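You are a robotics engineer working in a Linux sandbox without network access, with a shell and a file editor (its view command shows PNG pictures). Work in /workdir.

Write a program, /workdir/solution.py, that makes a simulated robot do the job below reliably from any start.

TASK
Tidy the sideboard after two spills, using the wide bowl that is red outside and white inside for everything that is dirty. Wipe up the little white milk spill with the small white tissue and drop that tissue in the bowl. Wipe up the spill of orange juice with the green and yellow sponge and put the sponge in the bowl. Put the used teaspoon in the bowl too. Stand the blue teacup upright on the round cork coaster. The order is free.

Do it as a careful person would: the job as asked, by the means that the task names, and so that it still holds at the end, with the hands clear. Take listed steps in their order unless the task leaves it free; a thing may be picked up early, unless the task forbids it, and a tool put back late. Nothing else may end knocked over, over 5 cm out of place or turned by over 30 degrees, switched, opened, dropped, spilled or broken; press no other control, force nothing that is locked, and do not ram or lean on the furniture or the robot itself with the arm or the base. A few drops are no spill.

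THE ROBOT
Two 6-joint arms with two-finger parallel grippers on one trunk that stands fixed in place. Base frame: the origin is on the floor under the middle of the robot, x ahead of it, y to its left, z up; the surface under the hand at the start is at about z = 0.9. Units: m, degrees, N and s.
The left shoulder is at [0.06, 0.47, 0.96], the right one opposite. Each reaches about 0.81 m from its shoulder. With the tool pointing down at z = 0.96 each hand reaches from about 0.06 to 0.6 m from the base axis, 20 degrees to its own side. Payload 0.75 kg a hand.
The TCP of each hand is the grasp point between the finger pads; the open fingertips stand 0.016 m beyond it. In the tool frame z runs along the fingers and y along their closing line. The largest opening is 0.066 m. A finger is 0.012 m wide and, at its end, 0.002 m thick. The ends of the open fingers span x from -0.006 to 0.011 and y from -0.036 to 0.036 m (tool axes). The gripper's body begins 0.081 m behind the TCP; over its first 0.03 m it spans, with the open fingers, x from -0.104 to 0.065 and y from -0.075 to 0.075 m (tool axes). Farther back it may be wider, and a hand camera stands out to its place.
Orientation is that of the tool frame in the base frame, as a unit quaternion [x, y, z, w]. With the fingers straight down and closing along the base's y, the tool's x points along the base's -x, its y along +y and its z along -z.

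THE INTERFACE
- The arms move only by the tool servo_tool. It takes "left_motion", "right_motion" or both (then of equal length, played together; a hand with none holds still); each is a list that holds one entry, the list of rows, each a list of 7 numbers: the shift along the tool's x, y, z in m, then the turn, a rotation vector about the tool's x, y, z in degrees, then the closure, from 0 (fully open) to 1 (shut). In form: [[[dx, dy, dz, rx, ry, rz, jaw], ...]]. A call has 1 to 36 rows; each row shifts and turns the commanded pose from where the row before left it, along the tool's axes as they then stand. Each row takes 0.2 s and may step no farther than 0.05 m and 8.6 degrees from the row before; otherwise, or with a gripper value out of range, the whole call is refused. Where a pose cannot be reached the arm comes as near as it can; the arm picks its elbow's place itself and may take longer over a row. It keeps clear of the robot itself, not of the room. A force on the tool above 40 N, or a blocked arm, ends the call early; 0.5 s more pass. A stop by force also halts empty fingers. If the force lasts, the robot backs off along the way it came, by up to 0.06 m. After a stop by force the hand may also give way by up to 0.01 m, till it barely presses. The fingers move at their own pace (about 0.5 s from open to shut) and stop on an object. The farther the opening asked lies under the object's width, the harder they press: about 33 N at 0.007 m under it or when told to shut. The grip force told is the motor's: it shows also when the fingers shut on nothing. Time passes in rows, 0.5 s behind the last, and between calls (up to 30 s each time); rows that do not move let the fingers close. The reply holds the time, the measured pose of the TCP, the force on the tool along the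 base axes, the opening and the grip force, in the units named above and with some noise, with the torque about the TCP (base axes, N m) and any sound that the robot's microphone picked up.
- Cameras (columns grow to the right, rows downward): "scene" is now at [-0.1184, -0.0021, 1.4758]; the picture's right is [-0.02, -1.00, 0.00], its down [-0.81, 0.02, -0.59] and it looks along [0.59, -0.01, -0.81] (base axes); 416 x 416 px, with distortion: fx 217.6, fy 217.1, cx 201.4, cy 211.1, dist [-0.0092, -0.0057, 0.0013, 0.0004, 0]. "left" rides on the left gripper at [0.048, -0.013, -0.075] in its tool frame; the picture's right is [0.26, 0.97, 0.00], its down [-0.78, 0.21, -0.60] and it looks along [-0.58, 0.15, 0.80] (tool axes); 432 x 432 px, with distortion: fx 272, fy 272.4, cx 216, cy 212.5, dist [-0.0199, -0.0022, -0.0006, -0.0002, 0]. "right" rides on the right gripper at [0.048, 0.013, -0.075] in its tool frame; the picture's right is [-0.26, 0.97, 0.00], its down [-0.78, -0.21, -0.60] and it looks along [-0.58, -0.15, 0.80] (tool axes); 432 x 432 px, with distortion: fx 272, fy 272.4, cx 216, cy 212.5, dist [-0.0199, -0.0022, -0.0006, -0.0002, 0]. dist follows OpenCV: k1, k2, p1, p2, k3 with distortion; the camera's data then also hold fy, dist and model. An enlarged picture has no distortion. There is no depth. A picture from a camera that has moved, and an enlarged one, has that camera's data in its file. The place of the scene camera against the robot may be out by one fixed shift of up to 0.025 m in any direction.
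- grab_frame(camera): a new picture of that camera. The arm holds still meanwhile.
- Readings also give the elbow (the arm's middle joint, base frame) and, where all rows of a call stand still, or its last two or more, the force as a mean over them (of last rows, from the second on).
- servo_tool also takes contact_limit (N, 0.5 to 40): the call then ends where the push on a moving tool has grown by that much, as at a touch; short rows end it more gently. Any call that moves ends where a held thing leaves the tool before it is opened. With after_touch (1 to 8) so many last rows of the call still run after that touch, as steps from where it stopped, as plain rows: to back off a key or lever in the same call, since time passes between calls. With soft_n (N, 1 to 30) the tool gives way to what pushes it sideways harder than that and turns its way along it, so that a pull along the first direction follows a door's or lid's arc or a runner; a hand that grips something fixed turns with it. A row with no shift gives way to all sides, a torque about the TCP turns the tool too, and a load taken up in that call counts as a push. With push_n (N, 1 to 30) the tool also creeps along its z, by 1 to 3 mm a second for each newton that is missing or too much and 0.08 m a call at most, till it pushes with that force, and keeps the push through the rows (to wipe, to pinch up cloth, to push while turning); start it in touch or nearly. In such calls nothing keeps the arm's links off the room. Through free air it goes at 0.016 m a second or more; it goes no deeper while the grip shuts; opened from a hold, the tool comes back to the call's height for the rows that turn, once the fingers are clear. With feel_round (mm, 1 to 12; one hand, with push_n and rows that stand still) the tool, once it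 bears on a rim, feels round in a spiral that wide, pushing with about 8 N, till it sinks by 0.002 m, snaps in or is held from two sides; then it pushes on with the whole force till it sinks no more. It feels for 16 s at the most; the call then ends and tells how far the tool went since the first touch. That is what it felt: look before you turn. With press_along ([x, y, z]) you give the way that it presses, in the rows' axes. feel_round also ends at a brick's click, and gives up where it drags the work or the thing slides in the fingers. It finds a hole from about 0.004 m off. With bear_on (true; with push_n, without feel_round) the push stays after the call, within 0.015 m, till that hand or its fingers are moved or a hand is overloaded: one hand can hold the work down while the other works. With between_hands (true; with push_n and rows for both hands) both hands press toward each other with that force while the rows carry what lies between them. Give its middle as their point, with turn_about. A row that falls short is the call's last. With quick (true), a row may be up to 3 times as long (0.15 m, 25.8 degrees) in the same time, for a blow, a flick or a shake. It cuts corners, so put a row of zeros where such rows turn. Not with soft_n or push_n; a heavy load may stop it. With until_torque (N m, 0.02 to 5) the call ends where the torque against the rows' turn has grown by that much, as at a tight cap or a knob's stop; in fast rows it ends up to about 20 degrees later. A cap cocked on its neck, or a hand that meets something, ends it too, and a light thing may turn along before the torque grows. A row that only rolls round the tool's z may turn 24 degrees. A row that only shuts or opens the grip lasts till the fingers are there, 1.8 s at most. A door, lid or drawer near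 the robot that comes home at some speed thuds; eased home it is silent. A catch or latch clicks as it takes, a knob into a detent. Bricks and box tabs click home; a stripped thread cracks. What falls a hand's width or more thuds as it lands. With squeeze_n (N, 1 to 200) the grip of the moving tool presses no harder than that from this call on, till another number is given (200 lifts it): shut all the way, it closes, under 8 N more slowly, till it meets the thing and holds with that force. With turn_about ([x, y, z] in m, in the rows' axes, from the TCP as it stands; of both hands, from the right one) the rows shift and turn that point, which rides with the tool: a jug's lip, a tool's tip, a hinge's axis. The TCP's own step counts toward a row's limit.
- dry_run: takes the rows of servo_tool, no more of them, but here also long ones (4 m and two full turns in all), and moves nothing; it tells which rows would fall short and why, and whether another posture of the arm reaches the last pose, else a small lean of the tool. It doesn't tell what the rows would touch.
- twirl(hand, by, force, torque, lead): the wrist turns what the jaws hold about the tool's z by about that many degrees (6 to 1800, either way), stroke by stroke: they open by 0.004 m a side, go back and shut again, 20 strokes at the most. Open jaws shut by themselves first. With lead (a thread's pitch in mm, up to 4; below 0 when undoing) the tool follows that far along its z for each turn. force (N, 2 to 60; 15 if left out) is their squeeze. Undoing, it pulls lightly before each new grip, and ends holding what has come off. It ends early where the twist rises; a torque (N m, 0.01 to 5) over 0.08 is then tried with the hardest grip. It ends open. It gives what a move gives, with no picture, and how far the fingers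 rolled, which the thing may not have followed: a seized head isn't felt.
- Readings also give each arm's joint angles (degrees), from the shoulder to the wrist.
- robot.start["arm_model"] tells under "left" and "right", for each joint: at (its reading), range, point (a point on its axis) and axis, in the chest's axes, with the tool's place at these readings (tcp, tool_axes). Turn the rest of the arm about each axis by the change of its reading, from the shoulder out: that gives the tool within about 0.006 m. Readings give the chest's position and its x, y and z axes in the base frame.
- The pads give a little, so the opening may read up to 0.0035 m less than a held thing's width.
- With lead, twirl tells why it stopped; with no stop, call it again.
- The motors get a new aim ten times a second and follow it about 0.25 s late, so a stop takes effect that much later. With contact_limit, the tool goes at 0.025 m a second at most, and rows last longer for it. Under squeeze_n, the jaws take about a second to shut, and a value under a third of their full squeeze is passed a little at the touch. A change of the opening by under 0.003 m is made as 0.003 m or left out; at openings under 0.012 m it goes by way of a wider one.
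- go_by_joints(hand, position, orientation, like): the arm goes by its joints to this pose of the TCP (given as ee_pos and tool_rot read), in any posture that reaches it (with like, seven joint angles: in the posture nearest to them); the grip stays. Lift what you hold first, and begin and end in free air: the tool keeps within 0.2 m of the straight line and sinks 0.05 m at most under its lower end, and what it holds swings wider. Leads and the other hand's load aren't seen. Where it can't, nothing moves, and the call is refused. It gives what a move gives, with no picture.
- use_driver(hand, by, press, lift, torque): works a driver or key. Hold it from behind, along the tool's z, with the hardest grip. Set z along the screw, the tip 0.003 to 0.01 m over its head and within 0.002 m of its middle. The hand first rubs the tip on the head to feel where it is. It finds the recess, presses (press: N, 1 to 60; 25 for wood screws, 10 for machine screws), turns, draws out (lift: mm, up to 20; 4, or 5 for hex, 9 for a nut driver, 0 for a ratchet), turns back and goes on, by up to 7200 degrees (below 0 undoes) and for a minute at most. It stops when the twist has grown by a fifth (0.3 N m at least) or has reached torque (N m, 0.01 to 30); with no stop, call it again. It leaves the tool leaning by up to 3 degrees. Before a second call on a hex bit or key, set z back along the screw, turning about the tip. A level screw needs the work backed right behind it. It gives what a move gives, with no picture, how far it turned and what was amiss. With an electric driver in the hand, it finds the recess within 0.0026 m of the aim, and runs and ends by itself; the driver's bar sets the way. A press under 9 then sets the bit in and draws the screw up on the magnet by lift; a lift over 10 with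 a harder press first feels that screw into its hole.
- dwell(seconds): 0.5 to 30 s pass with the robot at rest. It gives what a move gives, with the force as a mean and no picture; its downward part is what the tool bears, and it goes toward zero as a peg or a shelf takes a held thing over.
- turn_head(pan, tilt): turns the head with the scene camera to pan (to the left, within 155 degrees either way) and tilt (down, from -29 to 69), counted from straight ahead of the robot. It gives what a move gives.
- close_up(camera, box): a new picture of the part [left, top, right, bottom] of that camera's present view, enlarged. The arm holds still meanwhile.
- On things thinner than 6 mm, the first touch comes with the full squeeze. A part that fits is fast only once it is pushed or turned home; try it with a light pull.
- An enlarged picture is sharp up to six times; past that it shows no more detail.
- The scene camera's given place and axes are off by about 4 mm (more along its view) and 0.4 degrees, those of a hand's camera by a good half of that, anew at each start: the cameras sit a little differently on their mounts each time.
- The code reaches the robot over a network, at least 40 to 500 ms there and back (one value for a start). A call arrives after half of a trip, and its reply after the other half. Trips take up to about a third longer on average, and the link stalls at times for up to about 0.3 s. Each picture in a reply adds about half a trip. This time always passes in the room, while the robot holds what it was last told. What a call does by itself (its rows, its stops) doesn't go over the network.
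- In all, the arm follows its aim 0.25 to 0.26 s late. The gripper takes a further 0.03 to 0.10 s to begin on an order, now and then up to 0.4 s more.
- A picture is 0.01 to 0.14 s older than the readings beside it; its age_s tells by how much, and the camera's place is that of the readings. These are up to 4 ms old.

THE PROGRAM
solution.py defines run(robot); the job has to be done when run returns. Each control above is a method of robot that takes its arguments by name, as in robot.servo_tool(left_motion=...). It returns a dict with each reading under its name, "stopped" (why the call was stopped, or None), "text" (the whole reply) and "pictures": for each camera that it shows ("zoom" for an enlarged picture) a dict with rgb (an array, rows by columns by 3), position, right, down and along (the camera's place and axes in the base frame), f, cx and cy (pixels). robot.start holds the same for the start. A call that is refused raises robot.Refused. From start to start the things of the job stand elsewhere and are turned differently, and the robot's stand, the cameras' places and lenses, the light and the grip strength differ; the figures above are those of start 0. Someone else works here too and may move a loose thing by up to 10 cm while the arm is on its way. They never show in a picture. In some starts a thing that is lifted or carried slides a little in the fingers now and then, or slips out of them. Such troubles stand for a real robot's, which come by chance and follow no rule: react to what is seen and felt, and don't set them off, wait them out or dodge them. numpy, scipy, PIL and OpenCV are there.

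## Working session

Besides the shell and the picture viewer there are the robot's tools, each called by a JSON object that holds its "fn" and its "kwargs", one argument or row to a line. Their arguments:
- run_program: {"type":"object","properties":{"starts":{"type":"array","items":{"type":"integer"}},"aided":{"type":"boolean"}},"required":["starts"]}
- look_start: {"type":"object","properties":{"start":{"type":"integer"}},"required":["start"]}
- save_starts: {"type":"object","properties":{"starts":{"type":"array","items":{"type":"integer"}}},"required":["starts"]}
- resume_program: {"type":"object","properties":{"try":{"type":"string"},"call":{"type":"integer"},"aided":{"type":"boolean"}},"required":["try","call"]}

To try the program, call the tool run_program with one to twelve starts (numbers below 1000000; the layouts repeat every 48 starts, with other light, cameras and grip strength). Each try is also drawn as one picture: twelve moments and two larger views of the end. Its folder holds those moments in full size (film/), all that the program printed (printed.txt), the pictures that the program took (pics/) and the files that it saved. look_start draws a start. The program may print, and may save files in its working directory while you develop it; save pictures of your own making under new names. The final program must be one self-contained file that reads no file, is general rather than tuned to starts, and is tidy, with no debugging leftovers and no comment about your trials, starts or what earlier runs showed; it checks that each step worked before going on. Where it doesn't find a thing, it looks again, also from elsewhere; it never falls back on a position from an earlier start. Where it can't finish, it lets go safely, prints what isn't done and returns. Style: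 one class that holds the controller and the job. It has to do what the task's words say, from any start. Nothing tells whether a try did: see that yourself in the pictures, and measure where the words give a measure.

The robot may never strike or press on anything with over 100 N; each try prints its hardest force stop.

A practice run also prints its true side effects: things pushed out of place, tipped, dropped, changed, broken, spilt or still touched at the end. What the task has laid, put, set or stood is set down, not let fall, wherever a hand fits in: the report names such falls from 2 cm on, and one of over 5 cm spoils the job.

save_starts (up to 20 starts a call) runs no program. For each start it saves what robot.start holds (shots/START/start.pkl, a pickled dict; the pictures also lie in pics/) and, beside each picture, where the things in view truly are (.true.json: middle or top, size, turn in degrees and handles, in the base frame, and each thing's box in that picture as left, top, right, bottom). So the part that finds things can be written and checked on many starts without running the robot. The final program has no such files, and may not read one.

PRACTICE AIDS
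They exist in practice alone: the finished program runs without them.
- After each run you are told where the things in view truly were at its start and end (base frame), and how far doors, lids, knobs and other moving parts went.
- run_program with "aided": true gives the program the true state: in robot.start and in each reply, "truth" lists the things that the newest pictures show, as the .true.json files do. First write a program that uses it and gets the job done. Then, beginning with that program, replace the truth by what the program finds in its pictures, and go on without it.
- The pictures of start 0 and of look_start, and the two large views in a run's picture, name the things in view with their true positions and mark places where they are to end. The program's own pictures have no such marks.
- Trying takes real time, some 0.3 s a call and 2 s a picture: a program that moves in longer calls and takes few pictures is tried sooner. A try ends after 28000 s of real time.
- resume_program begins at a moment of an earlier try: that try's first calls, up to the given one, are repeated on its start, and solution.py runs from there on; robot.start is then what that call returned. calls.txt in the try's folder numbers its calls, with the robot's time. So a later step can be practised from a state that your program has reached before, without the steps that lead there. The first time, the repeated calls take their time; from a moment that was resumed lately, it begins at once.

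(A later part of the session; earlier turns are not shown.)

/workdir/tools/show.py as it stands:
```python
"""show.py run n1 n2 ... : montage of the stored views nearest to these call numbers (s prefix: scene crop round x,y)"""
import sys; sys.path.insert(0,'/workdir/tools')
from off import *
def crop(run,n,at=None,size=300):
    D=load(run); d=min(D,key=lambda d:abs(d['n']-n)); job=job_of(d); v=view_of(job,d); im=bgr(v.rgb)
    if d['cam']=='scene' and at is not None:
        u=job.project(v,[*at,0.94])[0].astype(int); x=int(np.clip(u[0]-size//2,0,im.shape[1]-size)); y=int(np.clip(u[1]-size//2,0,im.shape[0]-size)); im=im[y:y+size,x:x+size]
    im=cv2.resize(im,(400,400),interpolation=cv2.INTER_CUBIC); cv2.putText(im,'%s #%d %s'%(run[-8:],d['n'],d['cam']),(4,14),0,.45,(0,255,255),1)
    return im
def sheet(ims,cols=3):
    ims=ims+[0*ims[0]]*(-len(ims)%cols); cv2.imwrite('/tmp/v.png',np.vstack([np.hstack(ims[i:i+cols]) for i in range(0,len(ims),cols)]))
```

```bash
cd /workdir; sed -n '/#221 /,$p' runs/025_start80/log.txt | cut -c1-270 | head -90
```

```text
 266.1 #221 survey  -> bowl[0.38  0.086] coaster[0.589 0.079] cup[ 0.359 -0.226] H[-153.] 
 266.1 #221 residue juice -> []
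 274.2 #222 travel left [0.352 0.087 1.070 h75 r0 l-15] ->  @[0.352 0.089 1.077 h75 r-0 l-15] g0.0082 F[ 2. -3.  7.]
 274.2 #225 survey  -> bowl[0.38  0.086] coaster[0.589 0.079] cup[ 0.359 -0.226] H[-153.] 
 276.2 #226 line left [0.364 0.071 1.025 h75 r0 l-15] ->  @[0.365 0.071 1.031 h76 r-0 l-15] g0.0082 F[ 3. -2.  6.]
 277.6 #227 line left [0.364 0.071 0.992 h75 r0 l-15] 0.010 ->  @[0.365 0.071 0.998 h75 r-0 l-15] g0.0082 F[ 2. -3.  7.]
 280.8 #231 descend left [0.364 0.071 0.980 h75 r0 l-15] ->  @[0.364 0.070 0.979 h75 r-0 l-15] g0.0082 F[-1. -0.  7.]
 280.8 #234 survey  -> bowl[0.38  0.086] coaster[0.589 0.079] cup[ 0.359 -0.226] H[-153.] 
 285.4 #236 line left [0.364 0.076 1.002 h75 r0 l-15] 0.008 ->  @[0.361 0.074 0.998 h74 r2 l-14] g0.0660 F[-5.  4. -8.]
 287.8 #237 lift left 0.090 ->  @[0.338 0.101 1.081 h74 r3 l-13] g0.0660 F[ 14. -16.   7.]
 287.8 #237 let_go left 0.066 0.025 ->  @[0.338 0.101 1.081 h74 r3 l-13] g0.0660 F[ 14. -16.   7.]
 287.8 #237 into_bowl left  0.090 0.066 -> 
 287.8 #237 clear_juice  ->  cpu4.5
 292.1 #238 travel left [0.170 0.660 1.160 h60 r0 l0] ->  @[0.172 0.662 1.148 h60 r-1 l-3] g0.0660 F[ 1.  1. -7.]
 292.1 #241 survey  -> bowl[0.38  0.086] coaster[0.589 0.079] cup[ 0.359 -0.226] sponge[0.417 0.089 0.54 ] H[-153.] 
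 292.1 #241 overview  ->  
 299.7 #242 travel right [0.385 -0.257 1.060 h40 r8 l0] ->  @[0.382 -0.261 1.060 h40 r8 l-1] g0.0660 F[-13.  -9.  -7.]
 299.7 #245 survey  -> bowl[0.38  0.086] coaster[0.589 0.08 ] cup[ 0.359 -0.226] sponge[0.416 0.089 0.533] H[-153.] 
 301.4 #247 compare right -> scene [ 0.2  0.3  0.1 17.1 -2.2 -1.2] arm [-0.2 -0.4  0.6  0.6  0.5 -4.6] n36
 304.4 #248 travel right [0.386 -0.256 1.000 h40 r8 l0] (cup) ->  @[0.388 -0.257 1.005 h40 r7 l0] g0.0401 F[3. 1. 6.]
 305.5 #250 agreement  -> 1.000 cup n17
 305.5 #250 reach_for cup  -> {side=right grip=(right, 1, 0.000) opening=0.040 pose=[0.386 -0.256 0.950 h40 r8 l0] relay=[ 0.354 -0.08   0.9  ] costs=(0.094, 0.130, 6.934, 15.120, 22)} cpu3.8
 308.0 #252 line right [0.386 -0.256 0.962 h40 r8 l0] 0.010 ->  @[0.385 -0.257 0.967 h40 r8 l0] g0.0401 F[2. 3. 8.]
 311.2 #256 descend right [0.386 -0.256 0.950 h40 r8 l0] ->  @[0.386 -0.256 0.948 h40 r8 l0] g0.0401 F[2. 1. 6.]
 315.8 #259 lift right 0.050 ->  @[0.383 -0.257 0.985 h39 r9 l-3] g0.0024 F[ -0.  -1. -12.]
 315.8 #259 take right cup 25 arr(2, 4) ->  @[0.383 -0.257 0.985 h39 r9 l-3] g0.0024 F[ -0.  -1. -12.]
 317.8 #260 travel right [0.385 -0.106 0.990 h50 r8 l0] (coaster) ->  @[0.387 -0.107 0.981 h50 r8 l-2] g0.0024 F[9. 7. 2.]
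 317.8 #263 survey  -> bowl[0.38  0.086] coaster[0.589 0.08 ] sponge[0.417 0.09  0.54 ] H[-153.] 
 319.9 #265 line right [0.385 -0.106 0.962 h50 r8 l0] 0.010 ->  @[0.385 -0.106 0.951 h50 r8 l-0] g0.0024 F[16. 14.  6.]
 323.9 #270 descend right [0.385 -0.106 0.950 h50 r8 l0] ->  @[0.385 -0.106 0.950 h50 r8 l1] g0.0024 F[-5. -7.  0.]
 327.7 #272 lift right 0.090 ->  @[0.367 -0.118 1.023 h50 r9 l-2] g0.0403 F[-2. -2. -9.]
 327.7 #272 let_go right 0.040 ->  @[0.367 -0.118 1.023 h50 r9 l-2] g0.0403 F[-2. -2. -9.]
 327.7 #272 move_cup  ->  cpu4.2
 333.4 #273 travel right [0.170 -0.660 1.160 h-60 r0 l0] ->  @[0.171 -0.659 1.159 h-59 r1 l-0] g0.0403 F[ -4.   8. -12.]
 333.4 #276 survey  -> bowl[0.38  0.086] coaster[0.589 0.08 ] cup[ 0.35  -0.082] sponge[0.417 0.089 0.525] H[-136.] 
 333.4 #276 overview  ->  
 342.3 #277 travel right [0.367 -0.123 1.060 h50 r8 l0] ->  @[0.367 -0.126 1.058 h50 r7 l-1] g0.0660 F[-14. -15. -11.]
 342.3 #280 survey  -> bowl[0.38  0.086] coaster[0.589 0.08 ] cup[ 0.35  -0.082] sponge[0.417 0.089 0.541] H[-136.] 
 344.1 #282 compare right -> scene [ 0.2  0.3  0.1 17.2 -1.9 -1.2] arm [-0.2 -0.4  0.6  0.6  0.5 -4.6] n38
 348.3 #283 travel right [0.381 -0.106 1.000 h50 r8 l0] (cup) ->  @[0.383 -0.107 1.002 h50 r7 l-0] g0.0401 F[4. 3. 7.]
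 349.4 #285 agreement  -> 1.000 cup n17
 349.4 #285 reach_for cup  -> {side=right grip=(right, 1, 0.000) opening=0.040 pose=[0.381 -0.106 0.950 h50 r8 l0] relay=[ 0.354 -0.08   0.9  ] costs=(0.136, 0.130, 6.934, 15.275, 22)} cpu5.6
 351.7 #287 line right [0.381 -0.106 0.962 h50 r8 l0] 0.010 ->  @[0.381 -0.106 0.965 h50 r8 l0] g0.0401 F[4. 3. 7.]
 354.1 #290 descend right [0.381 -0.106 0.950 h50 r8 l0] ->  @[0.380 -0.106 0.948 h50 r8 l-0] g0.0401 F[4. 4. 6.]
 358.6 #293 lift right 0.050 ->  @[0.379 -0.108 0.985 h50 r8 l-2] g0.0026 F[-8. -8. -9.]
 358.6 #293 take right cup 25 arr(2, 4) ->  @[0.379 -0.108 0.985 h50 r8 l-2] g0.0026 F[-8. -8. -9.]
 359.5 #294 travel right [0.385 -0.106 0.990 h50 r8 l0] (coaster) ->  @[0.382 -0.108 0.986 h50 r8 l-1] g0.0026 F[-15. -16.  -6.]
 359.5 #297 survey  -> bowl[0.38  0.086] coaster[0.589 0.08 ] sponge[0.417 0.09  0.547] H[-136.] 
 362.0 #299 line right [0.385 -0.106 0.972 h50 r8 l0] 0.010 ->  @[0.389 -0.104 0.969 h50 r7 l1] g0.0026 F[6. 6. 5.]
 368.5 #307 descend right [0.385 -0.106 0.950 h50 r8 l0] ->  @[0.386 -0.107 0.947 h50 r8 l0] g0.0026 F[-10. -12.  -1.]
 372.3 #309 lift right 0.090 ->  @[0.370 -0.121 1.019 h50 r9 l-3] g0.0396 F[ -3.  -1. -10.]
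 372.3 #309 let_go right 0.040 ->  @[0.370 -0.121 1.019 h50 r9 l-3] g0.0396 F[ -3.  -1. -10.]
 372.3 #309 move_cup  ->  cpu6.2
 378.1 #310 travel right [0.170 -0.660 1.160 h-60 r0 l0] ->  @[0.172 -0.659 1.157 h-59 r1 l-0] g0.0396 F[ -3.   8. -13.]
 378.1 #313 survey  -> bowl[0.38  0.086] coaster[0.589 0.08 ] cup[ 0.352 -0.081] sponge[0.417 0.089 0.538] H[-136.] 
 378.1 #313 overview  ->  
 387.6 #314 travel right [0.356 -0.136 1.060 h50 r8 l0] ->  @[0.356 -0.141 1.057 h50 r7 l-1] g0.0658 F[-14. -14. -10.]
 387.6 #317 survey  -> bowl[0.38  0.086] coaster[0.589 0.08 ] cup[ 0.352 -0.081] sponge[0.417 0.089 0.53 ] H[-136.] 
 389.4 #319 compare right -> scene [ 0.2  0.3  0.1 17.2 -1.6 -1.2] arm [-0.2 -0.4  0.6  0.6  0.5 -4.6] n40
 393.5 #320 travel right [0.383 -0.106 1.000 h50 r8 l0] (cup) ->  @[0.382 -0.111 0.998 h50 r7 l-1] g0.0396 F[-14. -15.  -5.]
 394.5 #322 agreement  -> 0.938 cup n16
 394.5 #322 reach_for cup  -> {side=right grip=(right, 1, 0.000) opening=0.040 pose=[0.383 -0.106 0.950 h50 r8 l0] relay=[ 0.354 -0.08   0.9  ] costs=(0.133, 0.130, 6.934, 15.435, 22)} cpu6.0
 397.2 #324 line right [0.383 -0.106 0.962 h50 r8 l0] 0.010 ->  @[0.385 -0.103 0.964 h51 r8 l1] g0.0396 F[4. 4. 8.]
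 399.6 #327 descend right [0.383 -0.106 0.950 h50 r8 l0] ->  @[0.383 -0.106 0.949 h50 r8 l0] g0.0396 F[4. 2. 6.]
 404.1 #330 lift right 0.050 ->  @[0.382 -0.106 0.991 h50 r8 l-1] g0.0029 F[-12. -12. -10.]
 404.1 #330 take right cup 25 arr(2, 4) ->  @[0.382 -0.106 0.991 h50 r8 l-1] g0.0029 F[-12. -12. -10.]
 405.0 #331 travel right [0.385 -0.106 0.990 h50 r8 l0] (coaster) ->  @[0.387 -0.106 0.987 h50 r7 l-1] g0.0029 F[6. 6. 6.]
 405.0 #334 survey  -> bowl[0.38  0.086] coaster[0.589 0.08 ] sponge[0.417 0.089 0.534] H[-136.] 
 407.2 #336 line right [0.385 -0.106 0.972 h50 r8 l0] 0.010 ->  @[0.385 -0.106 0.966 h50 r8 l-1] g0.0029 F[9. 8. 5.]
 412.8 #343 descend right [0.385 -0.106 0.950 h50 r8 l0] ->  @[0.386 -0.106 0.948 h50 r8 l1] g0.0029 F[-1. -3.  4.]
 416.6 #345 lift right 0.090 ->  @[0.370 -0.117 1.021 h50 r9 l-1] g0.0398 F[-1. -2. -9.]
 416.6 #345 let_go right 0.040 ->  @[0.370 -0.117 1.021 h50 r9 l-1] g0.0398 F[-1. -2. -9.]
 416.6 #345 move_cup  ->  cpu6.5
 422.3 #346 travel right [0.170 -0.660 1.160 h-60 r0 l0] ->  @[0.172 -0.658 1.158 h-59 r0 l-0] g0.0398 F[ -3.   8. -13.]
 422.3 #349 survey  -> bowl[0.38  0.086] coaster[0.589 0.08 ] cup[ 0.352 -0.08 ] sponge[0.416 0.089 0.534] H[-135.] 
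 422.3 #349 overview  ->  
 431.5 #350 travel right [0.356 -0.136 1.060 h50 r8 l0] ->  @[0.355 -0.139 1.056 h50 r7 l-0] g0.0658 F[-14. -15. -11.]
 431.5 #353 survey  -> bowl[0.38  0.086] coaster[0.589 0.08 ] cup[ 0.352 -0.08 ] sponge[0.417 0.089 0.537] H[-135.] 
 433.4 #355 compare right -> scene [ 0.2  0.3  0.1 17.2 -1.4 -1.2] arm [-0.2 -0.4  0.5  0.6  0.5 -4.6] n42
 437.8 #356 travel right [0.383 -0.105 1.000 h50 r8 l0] (cup) ->  @[0.382 -0.109 0.997 h50 r7 l-1] g0.0398 F[-15. -16.  -6.]
 438.9 #358 agreement  -> 1.000 cup n16
 438.9 #358 reach_for cup  -> {side=right grip=(right, 1, 0.000) opening=0.040 pose=[0.383 -0.105 0.950 h50 r8 l0] relay=[ 0.354 -0.08   0.9  ] costs=(0.134, 0.130, 6.934, 15.479, 22)} cpu6.2
 440.5 #359 line right [0.383 -0.105 0.962 h50 r8 l0] 0.010 ->  @[0.384 -0.106 0.963 h50 r7 l-0] g0.0398 F[4. 5. 6.]
 442.9 #362 descend right [0.383 -0.105 0.950 h50 r8 l0] ->  @[0.382 -0.105 0.949 h50 r8 l-0] g0.0398 F[4. 5. 6.]
 447.5 #365 lift right 0.050 ->  @[0.382 -0.106 0.989 h50 r8 l-2] g0.0034 F[-10. -10. -10.]
 447.5 #365 take right cup 25 arr(2, 4) ->  @[0.382 -0.106 0.989 h50 r8 l-2] g0.0034 F[-10. -10. -10.]
 448.4 #366 travel right [0.385 -0.106 0.990 h50 r8 l0] (coaster) ->  @[0.387 -0.107 0.989 h50 r7 l-1] g0.0034 F[-0. -1.  4.]
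 448.4 #369 survey  -> bowl[0.38  0.086] coaster[0.589 0.08 ] sponge[0.437 0.097 0.402] H[-135.] 
 450.8 #371 line right [0.385 -0.106 0.972 h50 r8 l0] 0.010 ->  @[0.385 -0.104 0.966 h50 r8 l-0] g0.0034 F[8. 8. 5.]
 456.3 #378 descend right [0.385 -0.106 0.950 h50 r8 l0] ->  @[0.386 -0.106 0.947 h50 r8 l1] g0.0034 F[-1. -1.  5.]
```

```bash
cd /workdir; sed -n '/#378 /,$p' runs/025_start80/log.txt | cut -c1-270 | head -60; sed -n '/#252 /,$p' runs/025_start51/log.txt | grep -E 'reach_for|survey'| cut -c1-270 
```

```text
 456.3 #378 descend right [0.385 -0.106 0.950 h50 r8 l0] ->  @[0.386 -0.106 0.947 h50 r8 l1] g0.0034 F[-1. -1.  5.]
 460.1 #380 lift right 0.090 ->  @[0.371 -0.121 1.020 h50 r8 l-2] g0.0403 F[ -4.  -1. -10.]
 460.1 #380 let_go right 0.040 ->  @[0.371 -0.121 1.020 h50 r8 l-2] g0.0403 F[ -4.  -1. -10.]
 460.1 #380 move_cup  ->  cpu6.8
 465.9 #381 travel right [0.170 -0.660 1.160 h-60 r0 l0] ->  @[0.172 -0.658 1.158 h-59 r0 l-0] g0.0403 F[ -3.   8. -12.]
 465.9 #384 survey  -> bowl[0.38  0.086] coaster[0.588 0.08 ] cup[ 0.351 -0.08 ] sponge[0.437 0.097 0.401] H[-132.] 
 465.9 #384 overview  ->  
 477.1 #385 travel left [0.305 -0.076 1.060 h290 r8 l40] ->  @[0.303 -0.073 1.059 h-70 r9 l40] g0.0660 F[-9. 18. -7.]
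 477.1 #388 survey  ->  H[-132.] 
 479.0 #390 compare left -> scene [ 0.2  0.3  0.1 17.2 -1.4 -1.2] arm [ 0.2 -0.2  0.4 -2.   0.4  2. ] n42
 486.3 #391 travel left [0.344 -0.042 1.000 h10 r-8 l40] (cup) ->  @[0.343 -0.042 1.000 h10 r-8 l40] g0.0401 F[-6. 26. -6.]
 487.3 #393 agreement  -> 0.944 cup n18
 487.3 #393 reach_for cup  -> {side=left grip=(left, -1, 0.698) opening=0.040 pose=[0.344 -0.042 0.950 h10 r-8 l40] relay=None costs=(21.396, 7.362)} cpu6.7
 488.9 #394 line left [0.344 -0.042 0.962 h10 r-8 l40] 0.010 ->  @[0.343 -0.043 0.967 h10 r-8 l40] g0.0401 F[ 1. -5.  6.]
 492.0 #398 descend left [0.344 -0.042 0.950 h10 r-8 l40] ->  @[0.344 -0.042 0.949 h10 r-8 l40] g0.0401 F[ 1. -6.  6.]
 496.8 #401 lift left 0.050 ->  @[0.337 -0.026 0.980 h10 r-6 l40] g0.0065 F[  8. -26.  -2.]
 496.8 #401 take left cup 25 arr(2, 4) ->  @[0.337 -0.026 0.980 h10 r-6 l40] g0.0065 F[  8. -26.  -2.]
 502.5 #402 travel left [0.602 0.117 0.996 h340 r-8 l40] (coaster) ->  @[0.602 0.114 0.998 h-20 r-8 l40] g0.0055 F[ 3. -1.  5.]
 502.5 #405 survey  -> bowl[0.38  0.086] coaster[0.588 0.08 ] sponge[0.437 0.097 0.401] H[-132.] 
 504.9 #407 line left [0.602 0.117 0.978 h340 r-8 l40] 0.010 ->  @[0.603 0.117 0.980 h-20 r-8 l40] g0.0055 F[ 4. -2.  6.]
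 512.0 #416 descend left [0.602 0.117 0.956 h340 r-8 l40] ->  @[0.602 0.119 0.953 h-19 r-8 l40] g0.0055 F[-14.  10.  -2.]
 516.6 #418 lift left 0.090 ->  @[0.585 0.129 1.020 h-19 r-8 l36] g0.0403 F[-1. -0. -9.]
 516.6 #418 let_go left 0.040 ->  @[0.585 0.129 1.020 h-19 r-8 l36] g0.0403 F[-1. -0. -9.]
 516.6 #418 move_cup  ->  cpu7.3
 522.4 #419 travel left [0.170 0.660 1.160 h60 r0 l0] ->  @[0.171 0.658 1.153 h59 r-1 l-1] g0.0403 F[ -3.  -8. -12.]
 522.4 #422 survey  -> bowl[0.38  0.086] cup[0.589 0.08 ] sponge[0.437 0.097 0.401] H[  6. 186.] 
 522.4 #422 overview  ->  
done ['spoon', 'tissue', 'sponge', 'cup'] ['juice', 'milk'] cpu 64
 361.4 #254 reach_for cup  -> {side=right grip=(right, -1, 0.000) opening=0.040 pose=[0.371 -0.190 0.950 h40 r-8 l0] relay=[ 0.314 -0.08   0.9  ] costs=(0.138, 0.131, 4.259, 4.053, 22)} cpu7.0
 375.1 #265 survey  -> bowl[0.318 0.098] coaster[0.575 0.146] sponge[0.339 0.105 1.042] H[-73.] 
 397.0 #280 survey  -> bowl[0.318 0.098] coaster[0.575 0.146] cup[ 0.31  -0.083] sponge[0.339 0.105 1.04 ] H[-62.] 
 407.0 #284 survey  -> bowl[0.318 0.098] coaster[0.575 0.146] H[-62.] 
 414.2 #289 reach_for cup  -> {side=left grip=(left, 1, 0.524) opening=0.040 pose=[0.276 -0.101 0.950 h290 r8 l30] relay=None costs=(4.635, 4.228)}
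 430.7 #301 survey  -> bowl[0.318 0.098] sponge[0.339 0.105 1.034] H[-62.] 
 453.1 #317 survey  -> bowl[0.318 0.098] coaster[0.574 0.146] cup[0.571 0.149] sponge[0.339 0.106 1.039] H[-38.] 
```

View /workdir/runs/025_start80/film.png

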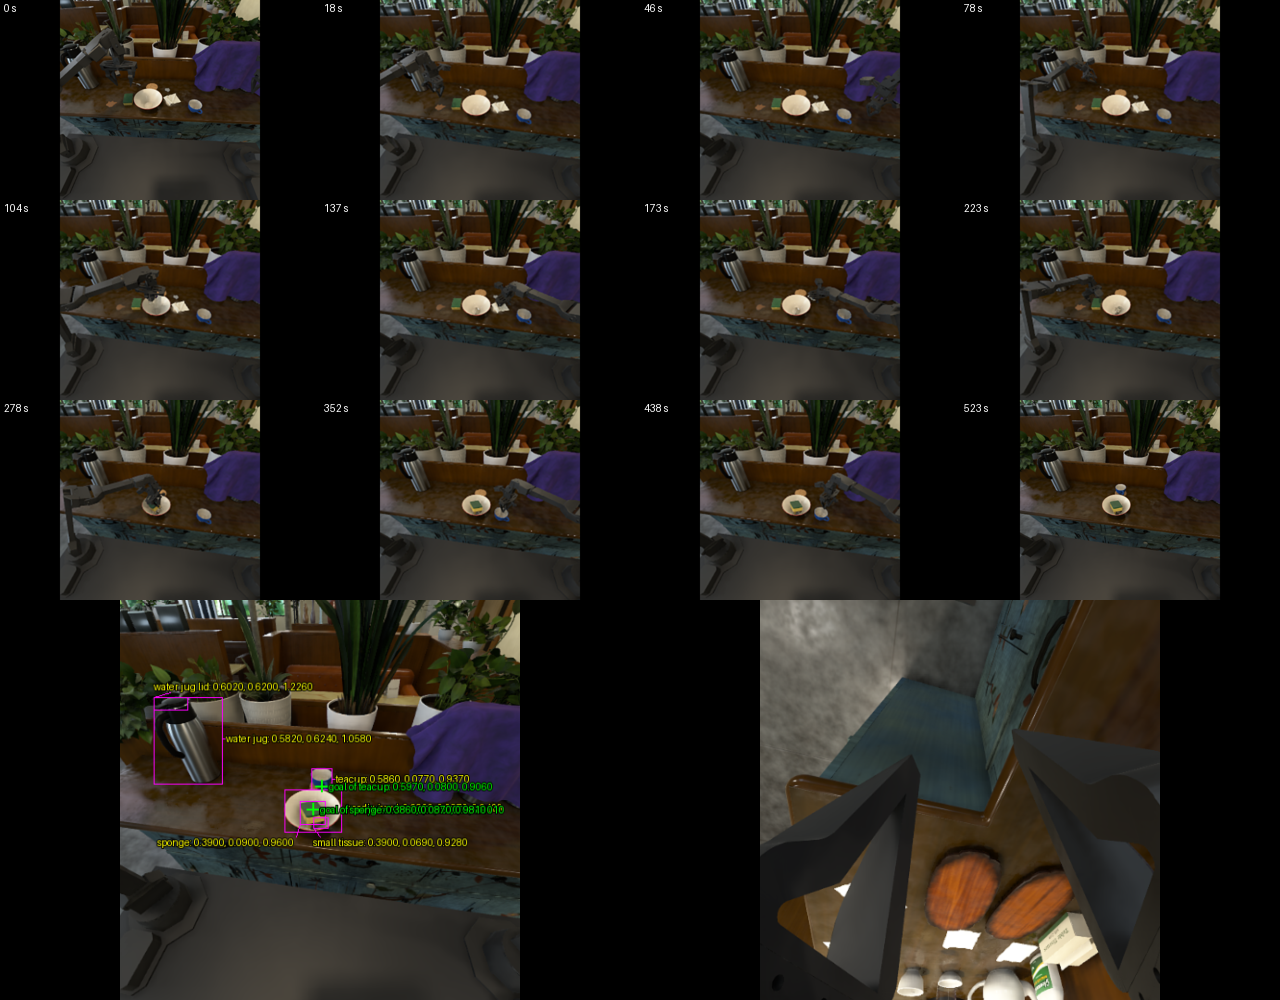

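```bash
cd /workdir; cat exp/resume.py; cd tools; python -c "
from show import *
ims=[crop('025_start67',n,(0.34,0.048),260) for n in (231,240,247)]+[crop('025_start80',n,(0.38,0.086),260) for n in (225,234,241)]
sheet(ims)"; sed -n '/#185 /,/#200 /p' ../runs/025_start67/log.txt | cut -c1-260
```

```text
def restore(job, run_name, n):
    D = pickle.load(open('/workdir/runs/%s/views.pkl' % run_name, 'rb'))
    d = [d for d in D if d['n'] <= n][-1]
    job.errors, job.things, job.whites = dict(d['errors']), dict(d['things']), dict(d['whites'])
    job.wiped, job.binned, job.handles = set(d['wiped']), set(d['binned']), list(d['handles'])
    job.handled = set('bowl cup coaster sponge spoon tissue'.split())
    w = [d for d in D if d['cam'] == 'scene' and 'dist' in d['pic']][-1]
    job.wide = _view(job, dict(w['pic'], rgb=cv2.imdecode(w['pic']['rgb'], 1)), 'scene'); job.wide.hidden[:] = False; job.wide.hidden[int(job.wide.lens[1, 2]) + 90:] = True
    job.map_room(job.wide)
    return D
def snap(job, cam, tag):
    r = job.call('grab_frame', camera=cam); cv2.imwrite('snap_%s.png' % tag, r['pictures'][cam]['rgb'][..., ::-1])
    say(tag, [(t['name'], t['centre'], t.get('yaw')) for t in r.get('truth', []) if t['name'] in ('small tissue', 'sponge', 'teaspoon', 'teacup', 'noodle bowl')])
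def run(robot):
    job = SideboardJob(robot)
    try: experiment(job)
    except BaseException: say(traceback.format_exc()); raise
    finally: pickle.dump(DUMP, open('views.pkl', 'wb'))
 231.1 #185 agreement  -> 1.000 sponge n18
 231.1 #185 reach_for sponge  -> {side=left end=1 opening=0.066 pose=[0.418 0.266 0.923 h229 r0 l0] inside=[0.397 0.242 0.923 h229 r0 l0] costs=(0.000, 0.274, 0.274)} cpu3.1
 232.9 #186 line left [0.418 0.266 0.935 h229 r0 l0] 0.010 ->  @[0.418 0.265 0.941 h-131 r0 l1] g0.0659 F[2. 0. 6.]
 238.7 #193 descend left [0.418 0.266 0.916 h229 r0 l0] ->  @[0.415 0.267 0.918 h-131 r-0 l0] g0.0659 F[-12.   5.  -4.]
 238.7 #193 touch left [0.418 0.266 0.916 h229 r0 l0] ->  @[0.415 0.267 0.917 h-131 r-0 l0] g0.0659 F[-12.   5.  -4.] level 0.0059
 239.9 #194 line left [0.418 0.266 0.958 h229 r0 l0] ->  @[0.415 0.267 0.945 h-131 r-2 l1] g0.0659 F[-1. -0. -8.]
 241.6 #196 line left [0.418 0.266 0.935 h229 r0 l0] 0.010 ->  @[0.419 0.264 0.932 h-131 r1 l0] g0.0659 F[10. -6.  3.]
 244.9 #200 descend left [0.418 0.266 0.923 h229 r0 l0] ->  @[0.417 0.266 0.920 h-131 r0 l-0] g0.0659 F[-8.  3. -0.]
```

View /tmp/v.png

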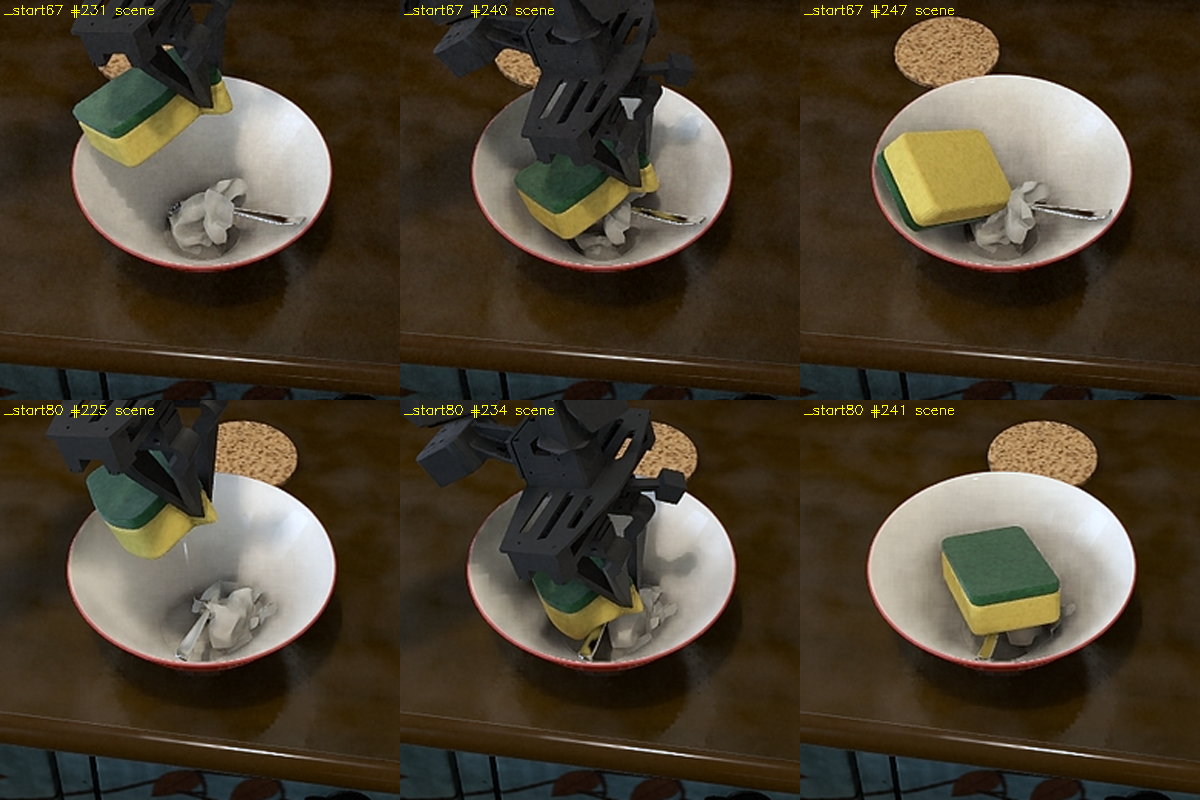

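```bash
cd /workdir; cat exp/plan.py; grep -E 'reach_for spoon|overview|take left spoon|!!|into_bowl|agreement' runs/025_start118/log.txt | cut -c1-250; sed -n '/#367 /,$p' runs/025_start118/log.txt | cut -c1-250
```

```text
"""offline planning over the truth layouts"""
import sys,time; sys.path.insert(0,'/workdir/tools')
from off import *
from geo import truth_of
from scipy import ndimage
d0=load('019_start9')[0]; DEG=M.DEG
def mk(i):
    T=truth_of(i); job=job_of(d0); tx=np.array(T['small tissue']['centre'][:2])
    job.front=tx[0]-0.189; job.back=job.front+M.TABLE_DEPTH; job.jugs=[tx+[.15,.72]]
    xs,ys=(M.CHART_ORIGIN[k]+M.CELL*np.arange(M.CHART_SIZE[k]) for k in(0,1))
    tall=(xs>job.back)[:,None]|((ys<tx[1]-0.2)[None]&(xs[:,None]>tx[0]+0.12+0.17*(ys[None]-tx[1]+0.2)))
    job.tall=M.CELL*(ndimage.distance_transform_edt(~tall)-ndimage.distance_transform_edt(tall))
    cs=[x for c in ('scene','left','right') for x in __import__('json').load(open(f'/workdir/shots/{i}/pics/000_{c}.true.json'))['things'] if x['name']=='coaster']
    T.setdefault('coaster',cs[0]) if cs else 0
    job.things={n:true_spot(T,n) for n in TN if TN[n] in T}; job.handles=[job.things['cup'][2]] if 'cup' in job.things else []
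    job.things['tissue'][:2]+=[.006,0]
    disc=lambda c,r:SimpleNamespace(points=job.circle(c,r,0)[:,:2],middle=c)
    job.spills={'milk':disc(tx+[.112,.032],.022),'juice':disc(tx+[-.066,.455],.03)}
    return job
def best(o): return min(o,key=lambda o:sum(o.costs)+max(o.costs))
def f(g,p=None):
    p=g.pose if p is None else p
    return '%s%s h%.0f r%.0f l%.0f'%(g.side[0].upper(),np.round(g.costs).astype(int),np.degrees(M.SideboardJob.wrap(p[3]-M.SideboardJob.bearing(g.side,p))),*np.degrees(p[4:]))
if __name__=='__main__':
  what=sys.argv[1].split(',')
  for i in eval(sys.argv[2]):
    job=mk(i); o=['%2d'%i]; t=time.process_time()
    if 'spoon' in job.things:
        if 'spoon' in what: g=best(job.spoon_grasps()); o.append('spoon '+f(g)+' o%.0f'%(g.opening*1e3))
        del job.things['spoon']
    if 'tissue' in what:
        g=best(job.tissue_grasps()); o.append('tis '+f(g)+' wipe r%.0f l%.0f'%tuple(np.degrees(job.tissue_strokes(g.side,job.spills['milk'].points)[0][0,4:])))
    del job.things['tissue']; job.wiped.add('milk')
    if 'sponge' in job.things:
        if 'sponge' in what:
            g=best(job.sponge_grasps()); p=job.sponge_into_bowl(g.side,job.load_of('sponge',g.inside,job.sponge_balls()),g.end)[0]; o.append('spg '+f(g)+' e%d put r%.0f l%.0f z%.3f'%(g.end,*np.degrees(p[4:]),p[2]))
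        del job.things['sponge']
    if 'cup' in what and 'cup' in job.things and 'coaster' in job.things: g=best(job.cup_grasps()); o.append('cup '+f(g)+(' relay%s'%g.relay[:2].round(2) if g.relay is not None else ''))
    print(' | '.join(o),'%.0fs'%(time.process_time()-t),flush=True)
  13.9 #14 overview  -> spoon[0.556 0.081 1.117] tissue[ 0.4   -0.282] milk[ 0.505 -0.242]13 juice[0.327 0.18 ]26
  77.7 #67 overview  -> spoon[0.568 0.077 1.117] tissue[ 0.411 -0.285] milk[ 0.516 -0.246]13 juice[0.34  0.175]26
  92.2 #76 agreement  -> 1.200 spoon n62
  92.2 #76 reach_for spoon  -> {side=left end=1 opening=0.061 pose=[0.554 0.067 0.924 h10 r-12 l40] costs=(39.768, 15.568)} cpu3.1
 105.4 #88 !! take: RuntimeError('the jaws shut beside the spoon')
 115.0 #94 overview  -> spoon[0.57  0.071 1.117] tissue[ 0.411 -0.285] milk[ 0.516 -0.246]13 juice[0.34  0.175]26
 129.2 #103 agreement  -> 0.785 spoon n64
 129.2 #103 reach_for spoon  -> {side=left end=1 opening=0.061 pose=[0.556 0.061 0.924 h10 r-12 l40] costs=(41.889, 15.560)} cpu3.1
 141.6 #114 !! take: RuntimeError('the jaws shut beside the spoon')
 151.2 #120 overview  -> spoon[0.576 0.073 1.082] tissue[ 0.411 -0.286] milk[ 0.516 -0.246]13 juice[0.339 0.175]26
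 165.9 #129 agreement  -> 0.966 spoon n64
 165.9 #129 reach_for spoon  -> {side=left end=1 opening=0.061 pose=[0.562 0.064 0.924 h8 r-12 l40] costs=(41.470, 15.565)} cpu3.1
 178.2 #140 !! take: RuntimeError('the jaws shut beside the spoon')
 188.3 #146 overview  -> spoon[0.582 0.081 1.047] tissue[ 0.411 -0.286] milk[ 0.516 -0.246]13 juice[0.339 0.175]26
 201.1 #155 agreement  -> 1.000 tissue n24
 275.4 #208 into_bowl right  0.100 0.050 -> 
 280.9 #212 overview  -> spoon[0.582 0.081 1.047] juice[0.339 0.175]26
 295.0 #221 agreement  -> 1.000 sponge n18
 360.2 #269 into_bowl left  0.090 0.066 -> 
 365.5 #273 overview  -> spoon[0.582 0.081 1.047] 
 377.8 #282 agreement  -> 1.000 cup n19
 414.9 #309 overview  -> spoon[0.582 0.081 1.047] 
 430.2 #318 agreement  -> 0.867 spoon n64
 430.2 #318 reach_for spoon  -> {side=left end=1 opening=0.061 pose=[0.567 0.073 0.924 h6 r-12 l40] costs=(39.419, 14.385)} cpu3.7
 441.6 #328 !! take: RuntimeError('the jaws shut beside the spoon')
 451.4 #334 overview  -> spoon[0.599 0.086 0.873] 
 467.8 #343 agreement  -> 0.600 spoon n75
 475.9 #348 overview  -> spoon[0.599 0.086 0.873] 
 491.8 #357 agreement  -> 0.696 spoon n75
 491.8 #357 reach_for spoon  -> {side=left end=1 opening=0.061 pose=[0.583 0.078 0.919 h-4 r0 l40] costs=(34.595, 14.196)} cpu8.5
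 506.9 #370 take left spoon 200 ((0.536, 0.080, 0.908, 0.014), (0.566, 0.078, 0.908, 0.014), (0.626, 0.074, 0.908, 0.014), (0.655, 0.072, 0.908, 0.014)) ->  @[0.551 0.101 0.949 h-4 r2 l37] g0.0018 F[ 19. -17.   0.]
 527.6 #386 into_bowl left  0.110 0.022 -> 
 533.0 #390 overview  ->  
 501.6 #367 descend left [0.583 0.078 0.919 h-4 r0 l40] ->  @[0.584 0.077 0.918 h-4 r0 l40] g0.0610 F[-8.  9.  1.]
 501.6 #367 touch left [0.583 0.078 0.919 h-4 r0 l40] ->  @[0.584 0.077 0.920 h-4 r0 l40] g0.0610 F[-8.  9.  1.] level 0.0034
 506.9 #370 lift left 0.050 ->  @[0.551 0.101 0.949 h-4 r2 l37] g0.0018 F[ 19. -17.   0.]
 506.9 #370 take left spoon 200 ((0.536, 0.080, 0.908, 0.014), (0.566, 0.078, 0.908, 0.014), (0.626, 0.074, 0.908, 0.014), (0.655, 0.072, 0.908, 0.014)) ->  @[0.551 0.101 0.949 h-4 r2 l37] g0.0018 F[ 19. -17.   0.]
 511.4 #371 travel left [0.295 -0.035 1.077 h345 r-30 l12] ->  @[0.297 -0.031 1.071 h-15 r-29 l12] g0.0018 F[-10.  17.  -9.]
 511.4 #374 survey  -> bowl[ 0.363 -0.109] sponge[ 0.387 -0.119  2.262] H[ -5. 175.] 
 514.5 #375 line left [0.324 -0.098 1.022 h345 r-30 l12] ->  @[0.326 -0.095 1.014 h-15 r-29 l11] g0.0018 F[-14.  23.  -9.]
 516.8 #377 line left [0.324 -0.098 0.979 h345 r-30 l12] 0.010 ->  @[0.323 -0.104 0.985 h-15 r-32 l13] g0.0018 F[  9. -16.  16.]
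 519.5 #380 descend left [0.324 -0.098 0.967 h345 r-30 l12] ->  @[0.321 -0.097 0.985 h-15 r-30 l12] g0.0018 F[-12.  19.  -0.]
 519.5 #383 survey  -> bowl[ 0.37  -0.117] H[ -5. 175.] 
 524.7 #385 line left [0.319 -0.084 1.006 h-15 r-30 l12] 0.008 ->  @[0.320 -0.085 0.988 h-14 r-27 l10] g0.0219 F[ 12. -25.   2.]
 527.6 #386 lift left 0.090 ->  @[0.294 -0.025 1.063 h-14 r-25 l9] g0.0219 F[ 10. -21.   5.]
 527.6 #386 let_go left 0.022 0.025 ->  @[0.294 -0.025 1.063 h-14 r-25 l9] g0.0219 F[ 10. -21.   5.]
 527.6 #386 into_bowl left  0.110 0.022 -> 
 527.6 #386 clear_spoon  ->  cpu9.8
 533.0 #387 travel left [0.170 0.660 1.160 h60 r0 l0] ->  @[0.173 0.658 1.157 h60 r-1 l-0] g0.0219 F[ -3.  -8. -11.]
 533.0 #390 survey  -> bowl[ 0.37  -0.117] cup[ 0.517 -0.087] sponge[ 0.395 -0.126  2.472] H[ -5. 175.] 
 533.0 #390 overview  ->  
done ['spoon', 'tissue', 'sponge', 'cup'] ['juice', 'milk'] cpu 55
```

```bash
cd /workdir; grep -E 'reach_for spoon|overview|take left spoon|!!|into_bowl|agreement' runs/025_start73/log.txt | cut -c1-250 | head; cd tools; python -c "
from show import *
ims=[crop('025_start118',n,(0.55,0.06),260) for n in (71,76,92,103)]+[crop('025_start118',n,(0.45,-0.08),360) for n in (380,400)]+[crop('025_start73',n,(0.5,0.5),260) for n in (71,76,91)]
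sheet(ims)"
```

```text
  14.1 #14 overview  -> spoon[ 0.551  0.526 -0.733] tissue[0.418 0.022] milk[0.523 0.056]13 juice[0.343 0.476]29
  79.4 #67 overview  -> spoon[ 0.548  0.524 -0.733] tissue[0.414 0.019] milk[0.518 0.053]13 juice[0.34  0.474]28
  94.7 #76 agreement  -> 1.000 spoon n36
  94.7 #76 reach_for spoon  -> {side=left end=-1 opening=0.042 pose=[0.535 0.536 0.917 h138 r0 l-10] costs=(0.122, 1.610)} cpu3.1
 107.0 #87 !! take: RuntimeError('the jaws shut beside the spoon')
 116.0 #93 overview  -> spoon[ 0.487  0.531 -0.593] tissue[0.414 0.019] milk[0.518 0.053]13 juice[0.34  0.474]28
 132.0 #102 agreement  -> 1.298 spoon n51
 132.0 #102 reach_for spoon  -> {side=left end=-1 opening=0.042 pose=[0.470 0.542 0.917 h146 r0 l-20] costs=(0.487, 0.732)} cpu3.1
 146.5 #114 take left spoon 200 ((0.529, 0.502, 0.908, 0.014), (0.504, 0.519, 0.908, 0.014), (0.454, 0.552, 0.908, 0.014), (0.429, 0.569, 0.908, 0.014)) ->  @[0.466 0.540 0.959 h146 r3 l-18] g0.0057 F[ 1.  0. -9.]
 167.1 #129 into_bowl left  0.110 0.022 -> 
```

View /tmp/v.png

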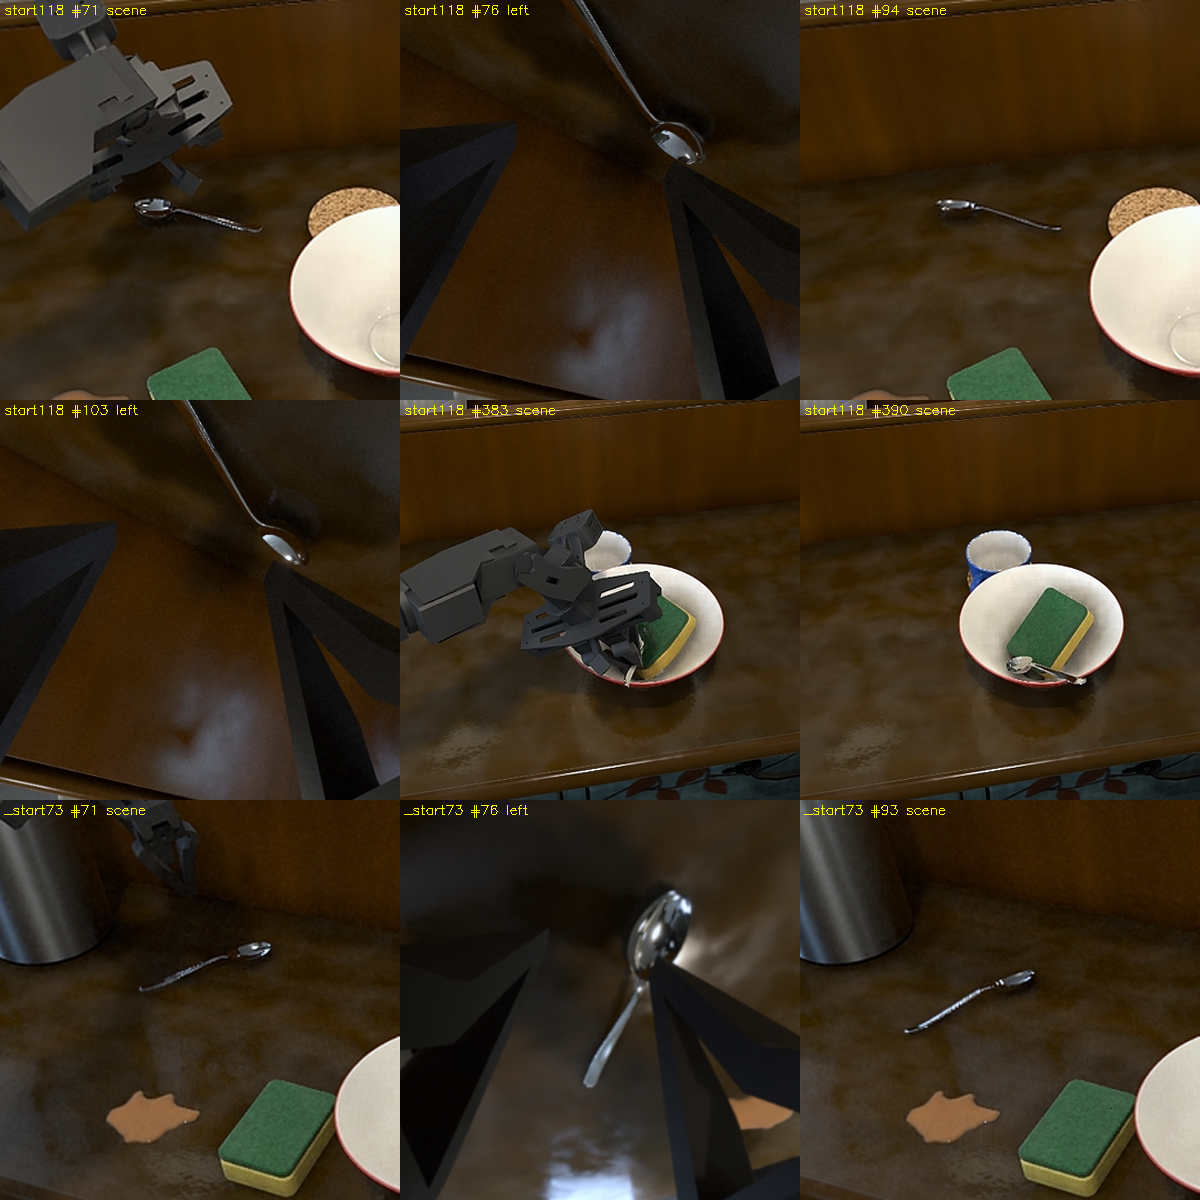

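```bash
cd /workdir; for f in runs/0{19,20,21,22,23,24,25}*/log.txt; do grep -A14 'reach_for spoon' $f | grep -E 'reach_for spoon|take.*spoon|!! take' | awk -v f=$(basename $(dirname $f)) '{print f, $0}' | sed -E 's/\(\(.*\)\) ->//' | cut -c1-170; done | awk '/reach_for/{if(p)print p; p=$0; next}{p=p" || "$0}END{print p}' | sed -E 's/ +[0-9.]+ #[0-9]+//g; s/reach_for spoon  ->//; s/\|\| [0-9_a-z]+ /|| /' | awk '{split($0,a,"opening="); o=substr(a[2],1,5); if (o>0.048 || $0 ~ /!!/ || $0 ~ /r-?12/) print}' | cut -c1-230; python exp/plan.py spoon "range(40)" | awk '{printf "%s; ", $0} NR%2==0{print ""}'
```

```text
020_start54  {side=left end=1 opening=0.042 pose=[0.556 0.349 0.917 h-26 r0 l10] costs=(0.122, 0.439)} || !! take: RuntimeError('the jaws shut beside the spoon')
020_start70  {side=left end=1 opening=0.061 pose=[0.560 0.077 0.922 h10 r-12 l40] costs=(38.639, 22.481)} cpu6.6 || !! take: RuntimeError('the jaws shut beside the spoon')
020_start70  {side=left end=-1 opening=0.055 pose=[0.563 0.091 0.923 h282 r12 l30] costs=(29.964, 31.731)} cpu6.9 || take left spoon 200   @[0.549 0.105 0.951 h-78 r11 l28] g0.0015 F[ 21. -13.  -0.]
023_start49  {side=left end=-1 opening=0.042 pose=[0.571 0.364 0.917 h130 r0 l-10] costs=(0.122, 0.405)} cpu3.9 || !! take: RuntimeError('the jaws shut beside the spoon')
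023_start73  {side=left end=-1 opening=0.042 pose=[0.546 0.524 0.917 h138 r0 l-10] costs=(0.122, 0.395)} cpu3.5 || !! take: RuntimeError('the jaws shut beside the spoon')
023_start73  {side=left end=-1 opening=0.042 pose=[0.549 0.529 0.917 h154 r0 l-10] costs=(0.122, 0.395)} cpu3.6 || !! take: RuntimeError('the jaws shut beside the spoon')
023_start76  {side=left end=1 opening=0.058 pose=[0.612 0.247 0.917 h-59 r0 l40] costs=(17.371, 5.123)} cpu3.9 || take left spoon 200   @[0.606 0.250 0.948 h-59 r-2 l37] g0.0020 F[ -2.   1. -11.]
025_start118  {side=left end=1 opening=0.061 pose=[0.554 0.067 0.924 h10 r-12 l40] costs=(39.768, 15.568)} cpu3.1 || !! take: RuntimeError('the jaws shut beside the spoon')
025_start118  {side=left end=1 opening=0.061 pose=[0.556 0.061 0.924 h10 r-12 l40] costs=(41.889, 15.560)} cpu3.1 || !! take: RuntimeError('the jaws shut beside the spoon')
025_start118  {side=left end=1 opening=0.061 pose=[0.562 0.064 0.924 h8 r-12 l40] costs=(41.470, 15.565)} cpu3.1 || !! take: RuntimeError('the jaws shut beside the spoon')
025_start118  {side=left end=1 opening=0.061 pose=[0.567 0.073 0.924 h6 r-12 l40] costs=(39.419, 14.385)} cpu3.7 || !! take: RuntimeError('the jaws shut beside the spoon')
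025_start118  {side=left end=1 opening=0.061 pose=[0.583 0.078 0.919 h-4 r0 l40] costs=(34.595, 14.196)} cpu8.5 || take left spoon 200   @[0.551 0.101 0.949 h-4 r2 l37] g0.0018 F[ 19. -17.   0.]
025_start73  {side=left end=-1 opening=0.042 pose=[0.535 0.536 0.917 h138 r0 l-10] costs=(0.122, 1.610)} cpu3.1 || !! take: RuntimeError('the jaws shut beside the spoon')
025_start80  {side=left end=1 opening=0.055 pose=[0.630 0.267 0.919 h-74 r0 l40] costs=(16.575, 1.103)} cpu3.2 || take left spoon 200   @[0.611 0.271 0.955 h-74 r-2 l39] g0.0017 F[25. -5. -1.]
 0 | spoon L[2 8] h-87 r0 l-10 o42 1s;  1 | spoon L[1 2] h-43 r0 l30 o42 1s; 
 2 | spoon L[0 1] h50 r0 l-20 o42 1s;  3 | spoon L[0 1] h-67 r0 l-20 o42 1s; 
 4 | spoon L[0 2] h8 r0 l-10 o42 1s;  5 | spoon L[ 2 15] h94 r0 l10 o45 1s; 
 6 | spoon L[1 1] h158 r0 l-20 o45 1s;  7 | spoon L[0 3] h-50 r0 l0 o42 1s; 
 8 | spoon L[2 2] h106 r0 l-10 o45 1s;  9 | spoon L[0 3] h13 r0 l0 o42 1s; 
10 | spoon L[0 4] h7 r0 l10 o42 1s; 11 | spoon L[0 1] h136 r0 l-20 o42 1s; 
12 | spoon L[3 4] h85 r0 l10 o45 1s; 13 | spoon L[2 1] h-29 r0 l40 o42 1s; 
14 | spoon L[1 3] h-76 r0 l10 o45 1s; 15 | spoon L[1 2] h-39 r0 l-10 o45 1s; 
16 | spoon L[6 4] h-49 r0 l10 o45 1s; 17 | spoon L[0 3] h-5 r0 l0 o42 1s; 
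18 | spoon L[0 1] h-103 r0 l-20 o42 1s; 19 | spoon L[0 4] h-143 r0 l0 o42 1s; 
20 | spoon L[1 1] h127 r0 l-20 o42 1s; 21 | spoon L[8 1] h74 r0 l40 o51 1s; 
22 | spoon R[54  3] h-5 r12 l50 o51 1s; 23 | spoon L[0 3] h-28 r0 l0 o42 1s; 
24 | spoon L[0 1] h-10 r0 l-20 o42 1s; 25 | spoon L[0 3] h127 r0 l0 o42 1s; 
26 | spoon L[1 2] h62 r0 l30 o42 1s; 27 | spoon L[0 4] h24 r0 l10 o42 1s; 
28 | spoon L[25  1] h-34 r0 l40 o61 1s; 29 | spoon L[0 3] h-141 r0 l0 o42 1s; 
30 | spoon L[0 1] h-141 r0 l-20 o42 1s; 31 | spoon L[1 1] h153 r0 l-20 o45 1s; 
32 | spoon L[21  1] h-49 r0 l40 o58 1s; 33 | spoon L[1 2] h72 r0 l30 o42 1s; 
34 | spoon L[2 1] h-22 r0 l40 o42 1s; 35 | spoon L[0 1] h-73 r0 l-20 o42 1s; 
36 | spoon L[ 2 16] h23 r0 l40 o42 1s; 37 | spoon L[0 1] h-151 r0 l-20 o42 1s; 
38 | spoon L[0 4] h-48 r0 l10 o42 1s; 39 | spoon L[0 1] h43 r0 l-20 o42 1s; 
```

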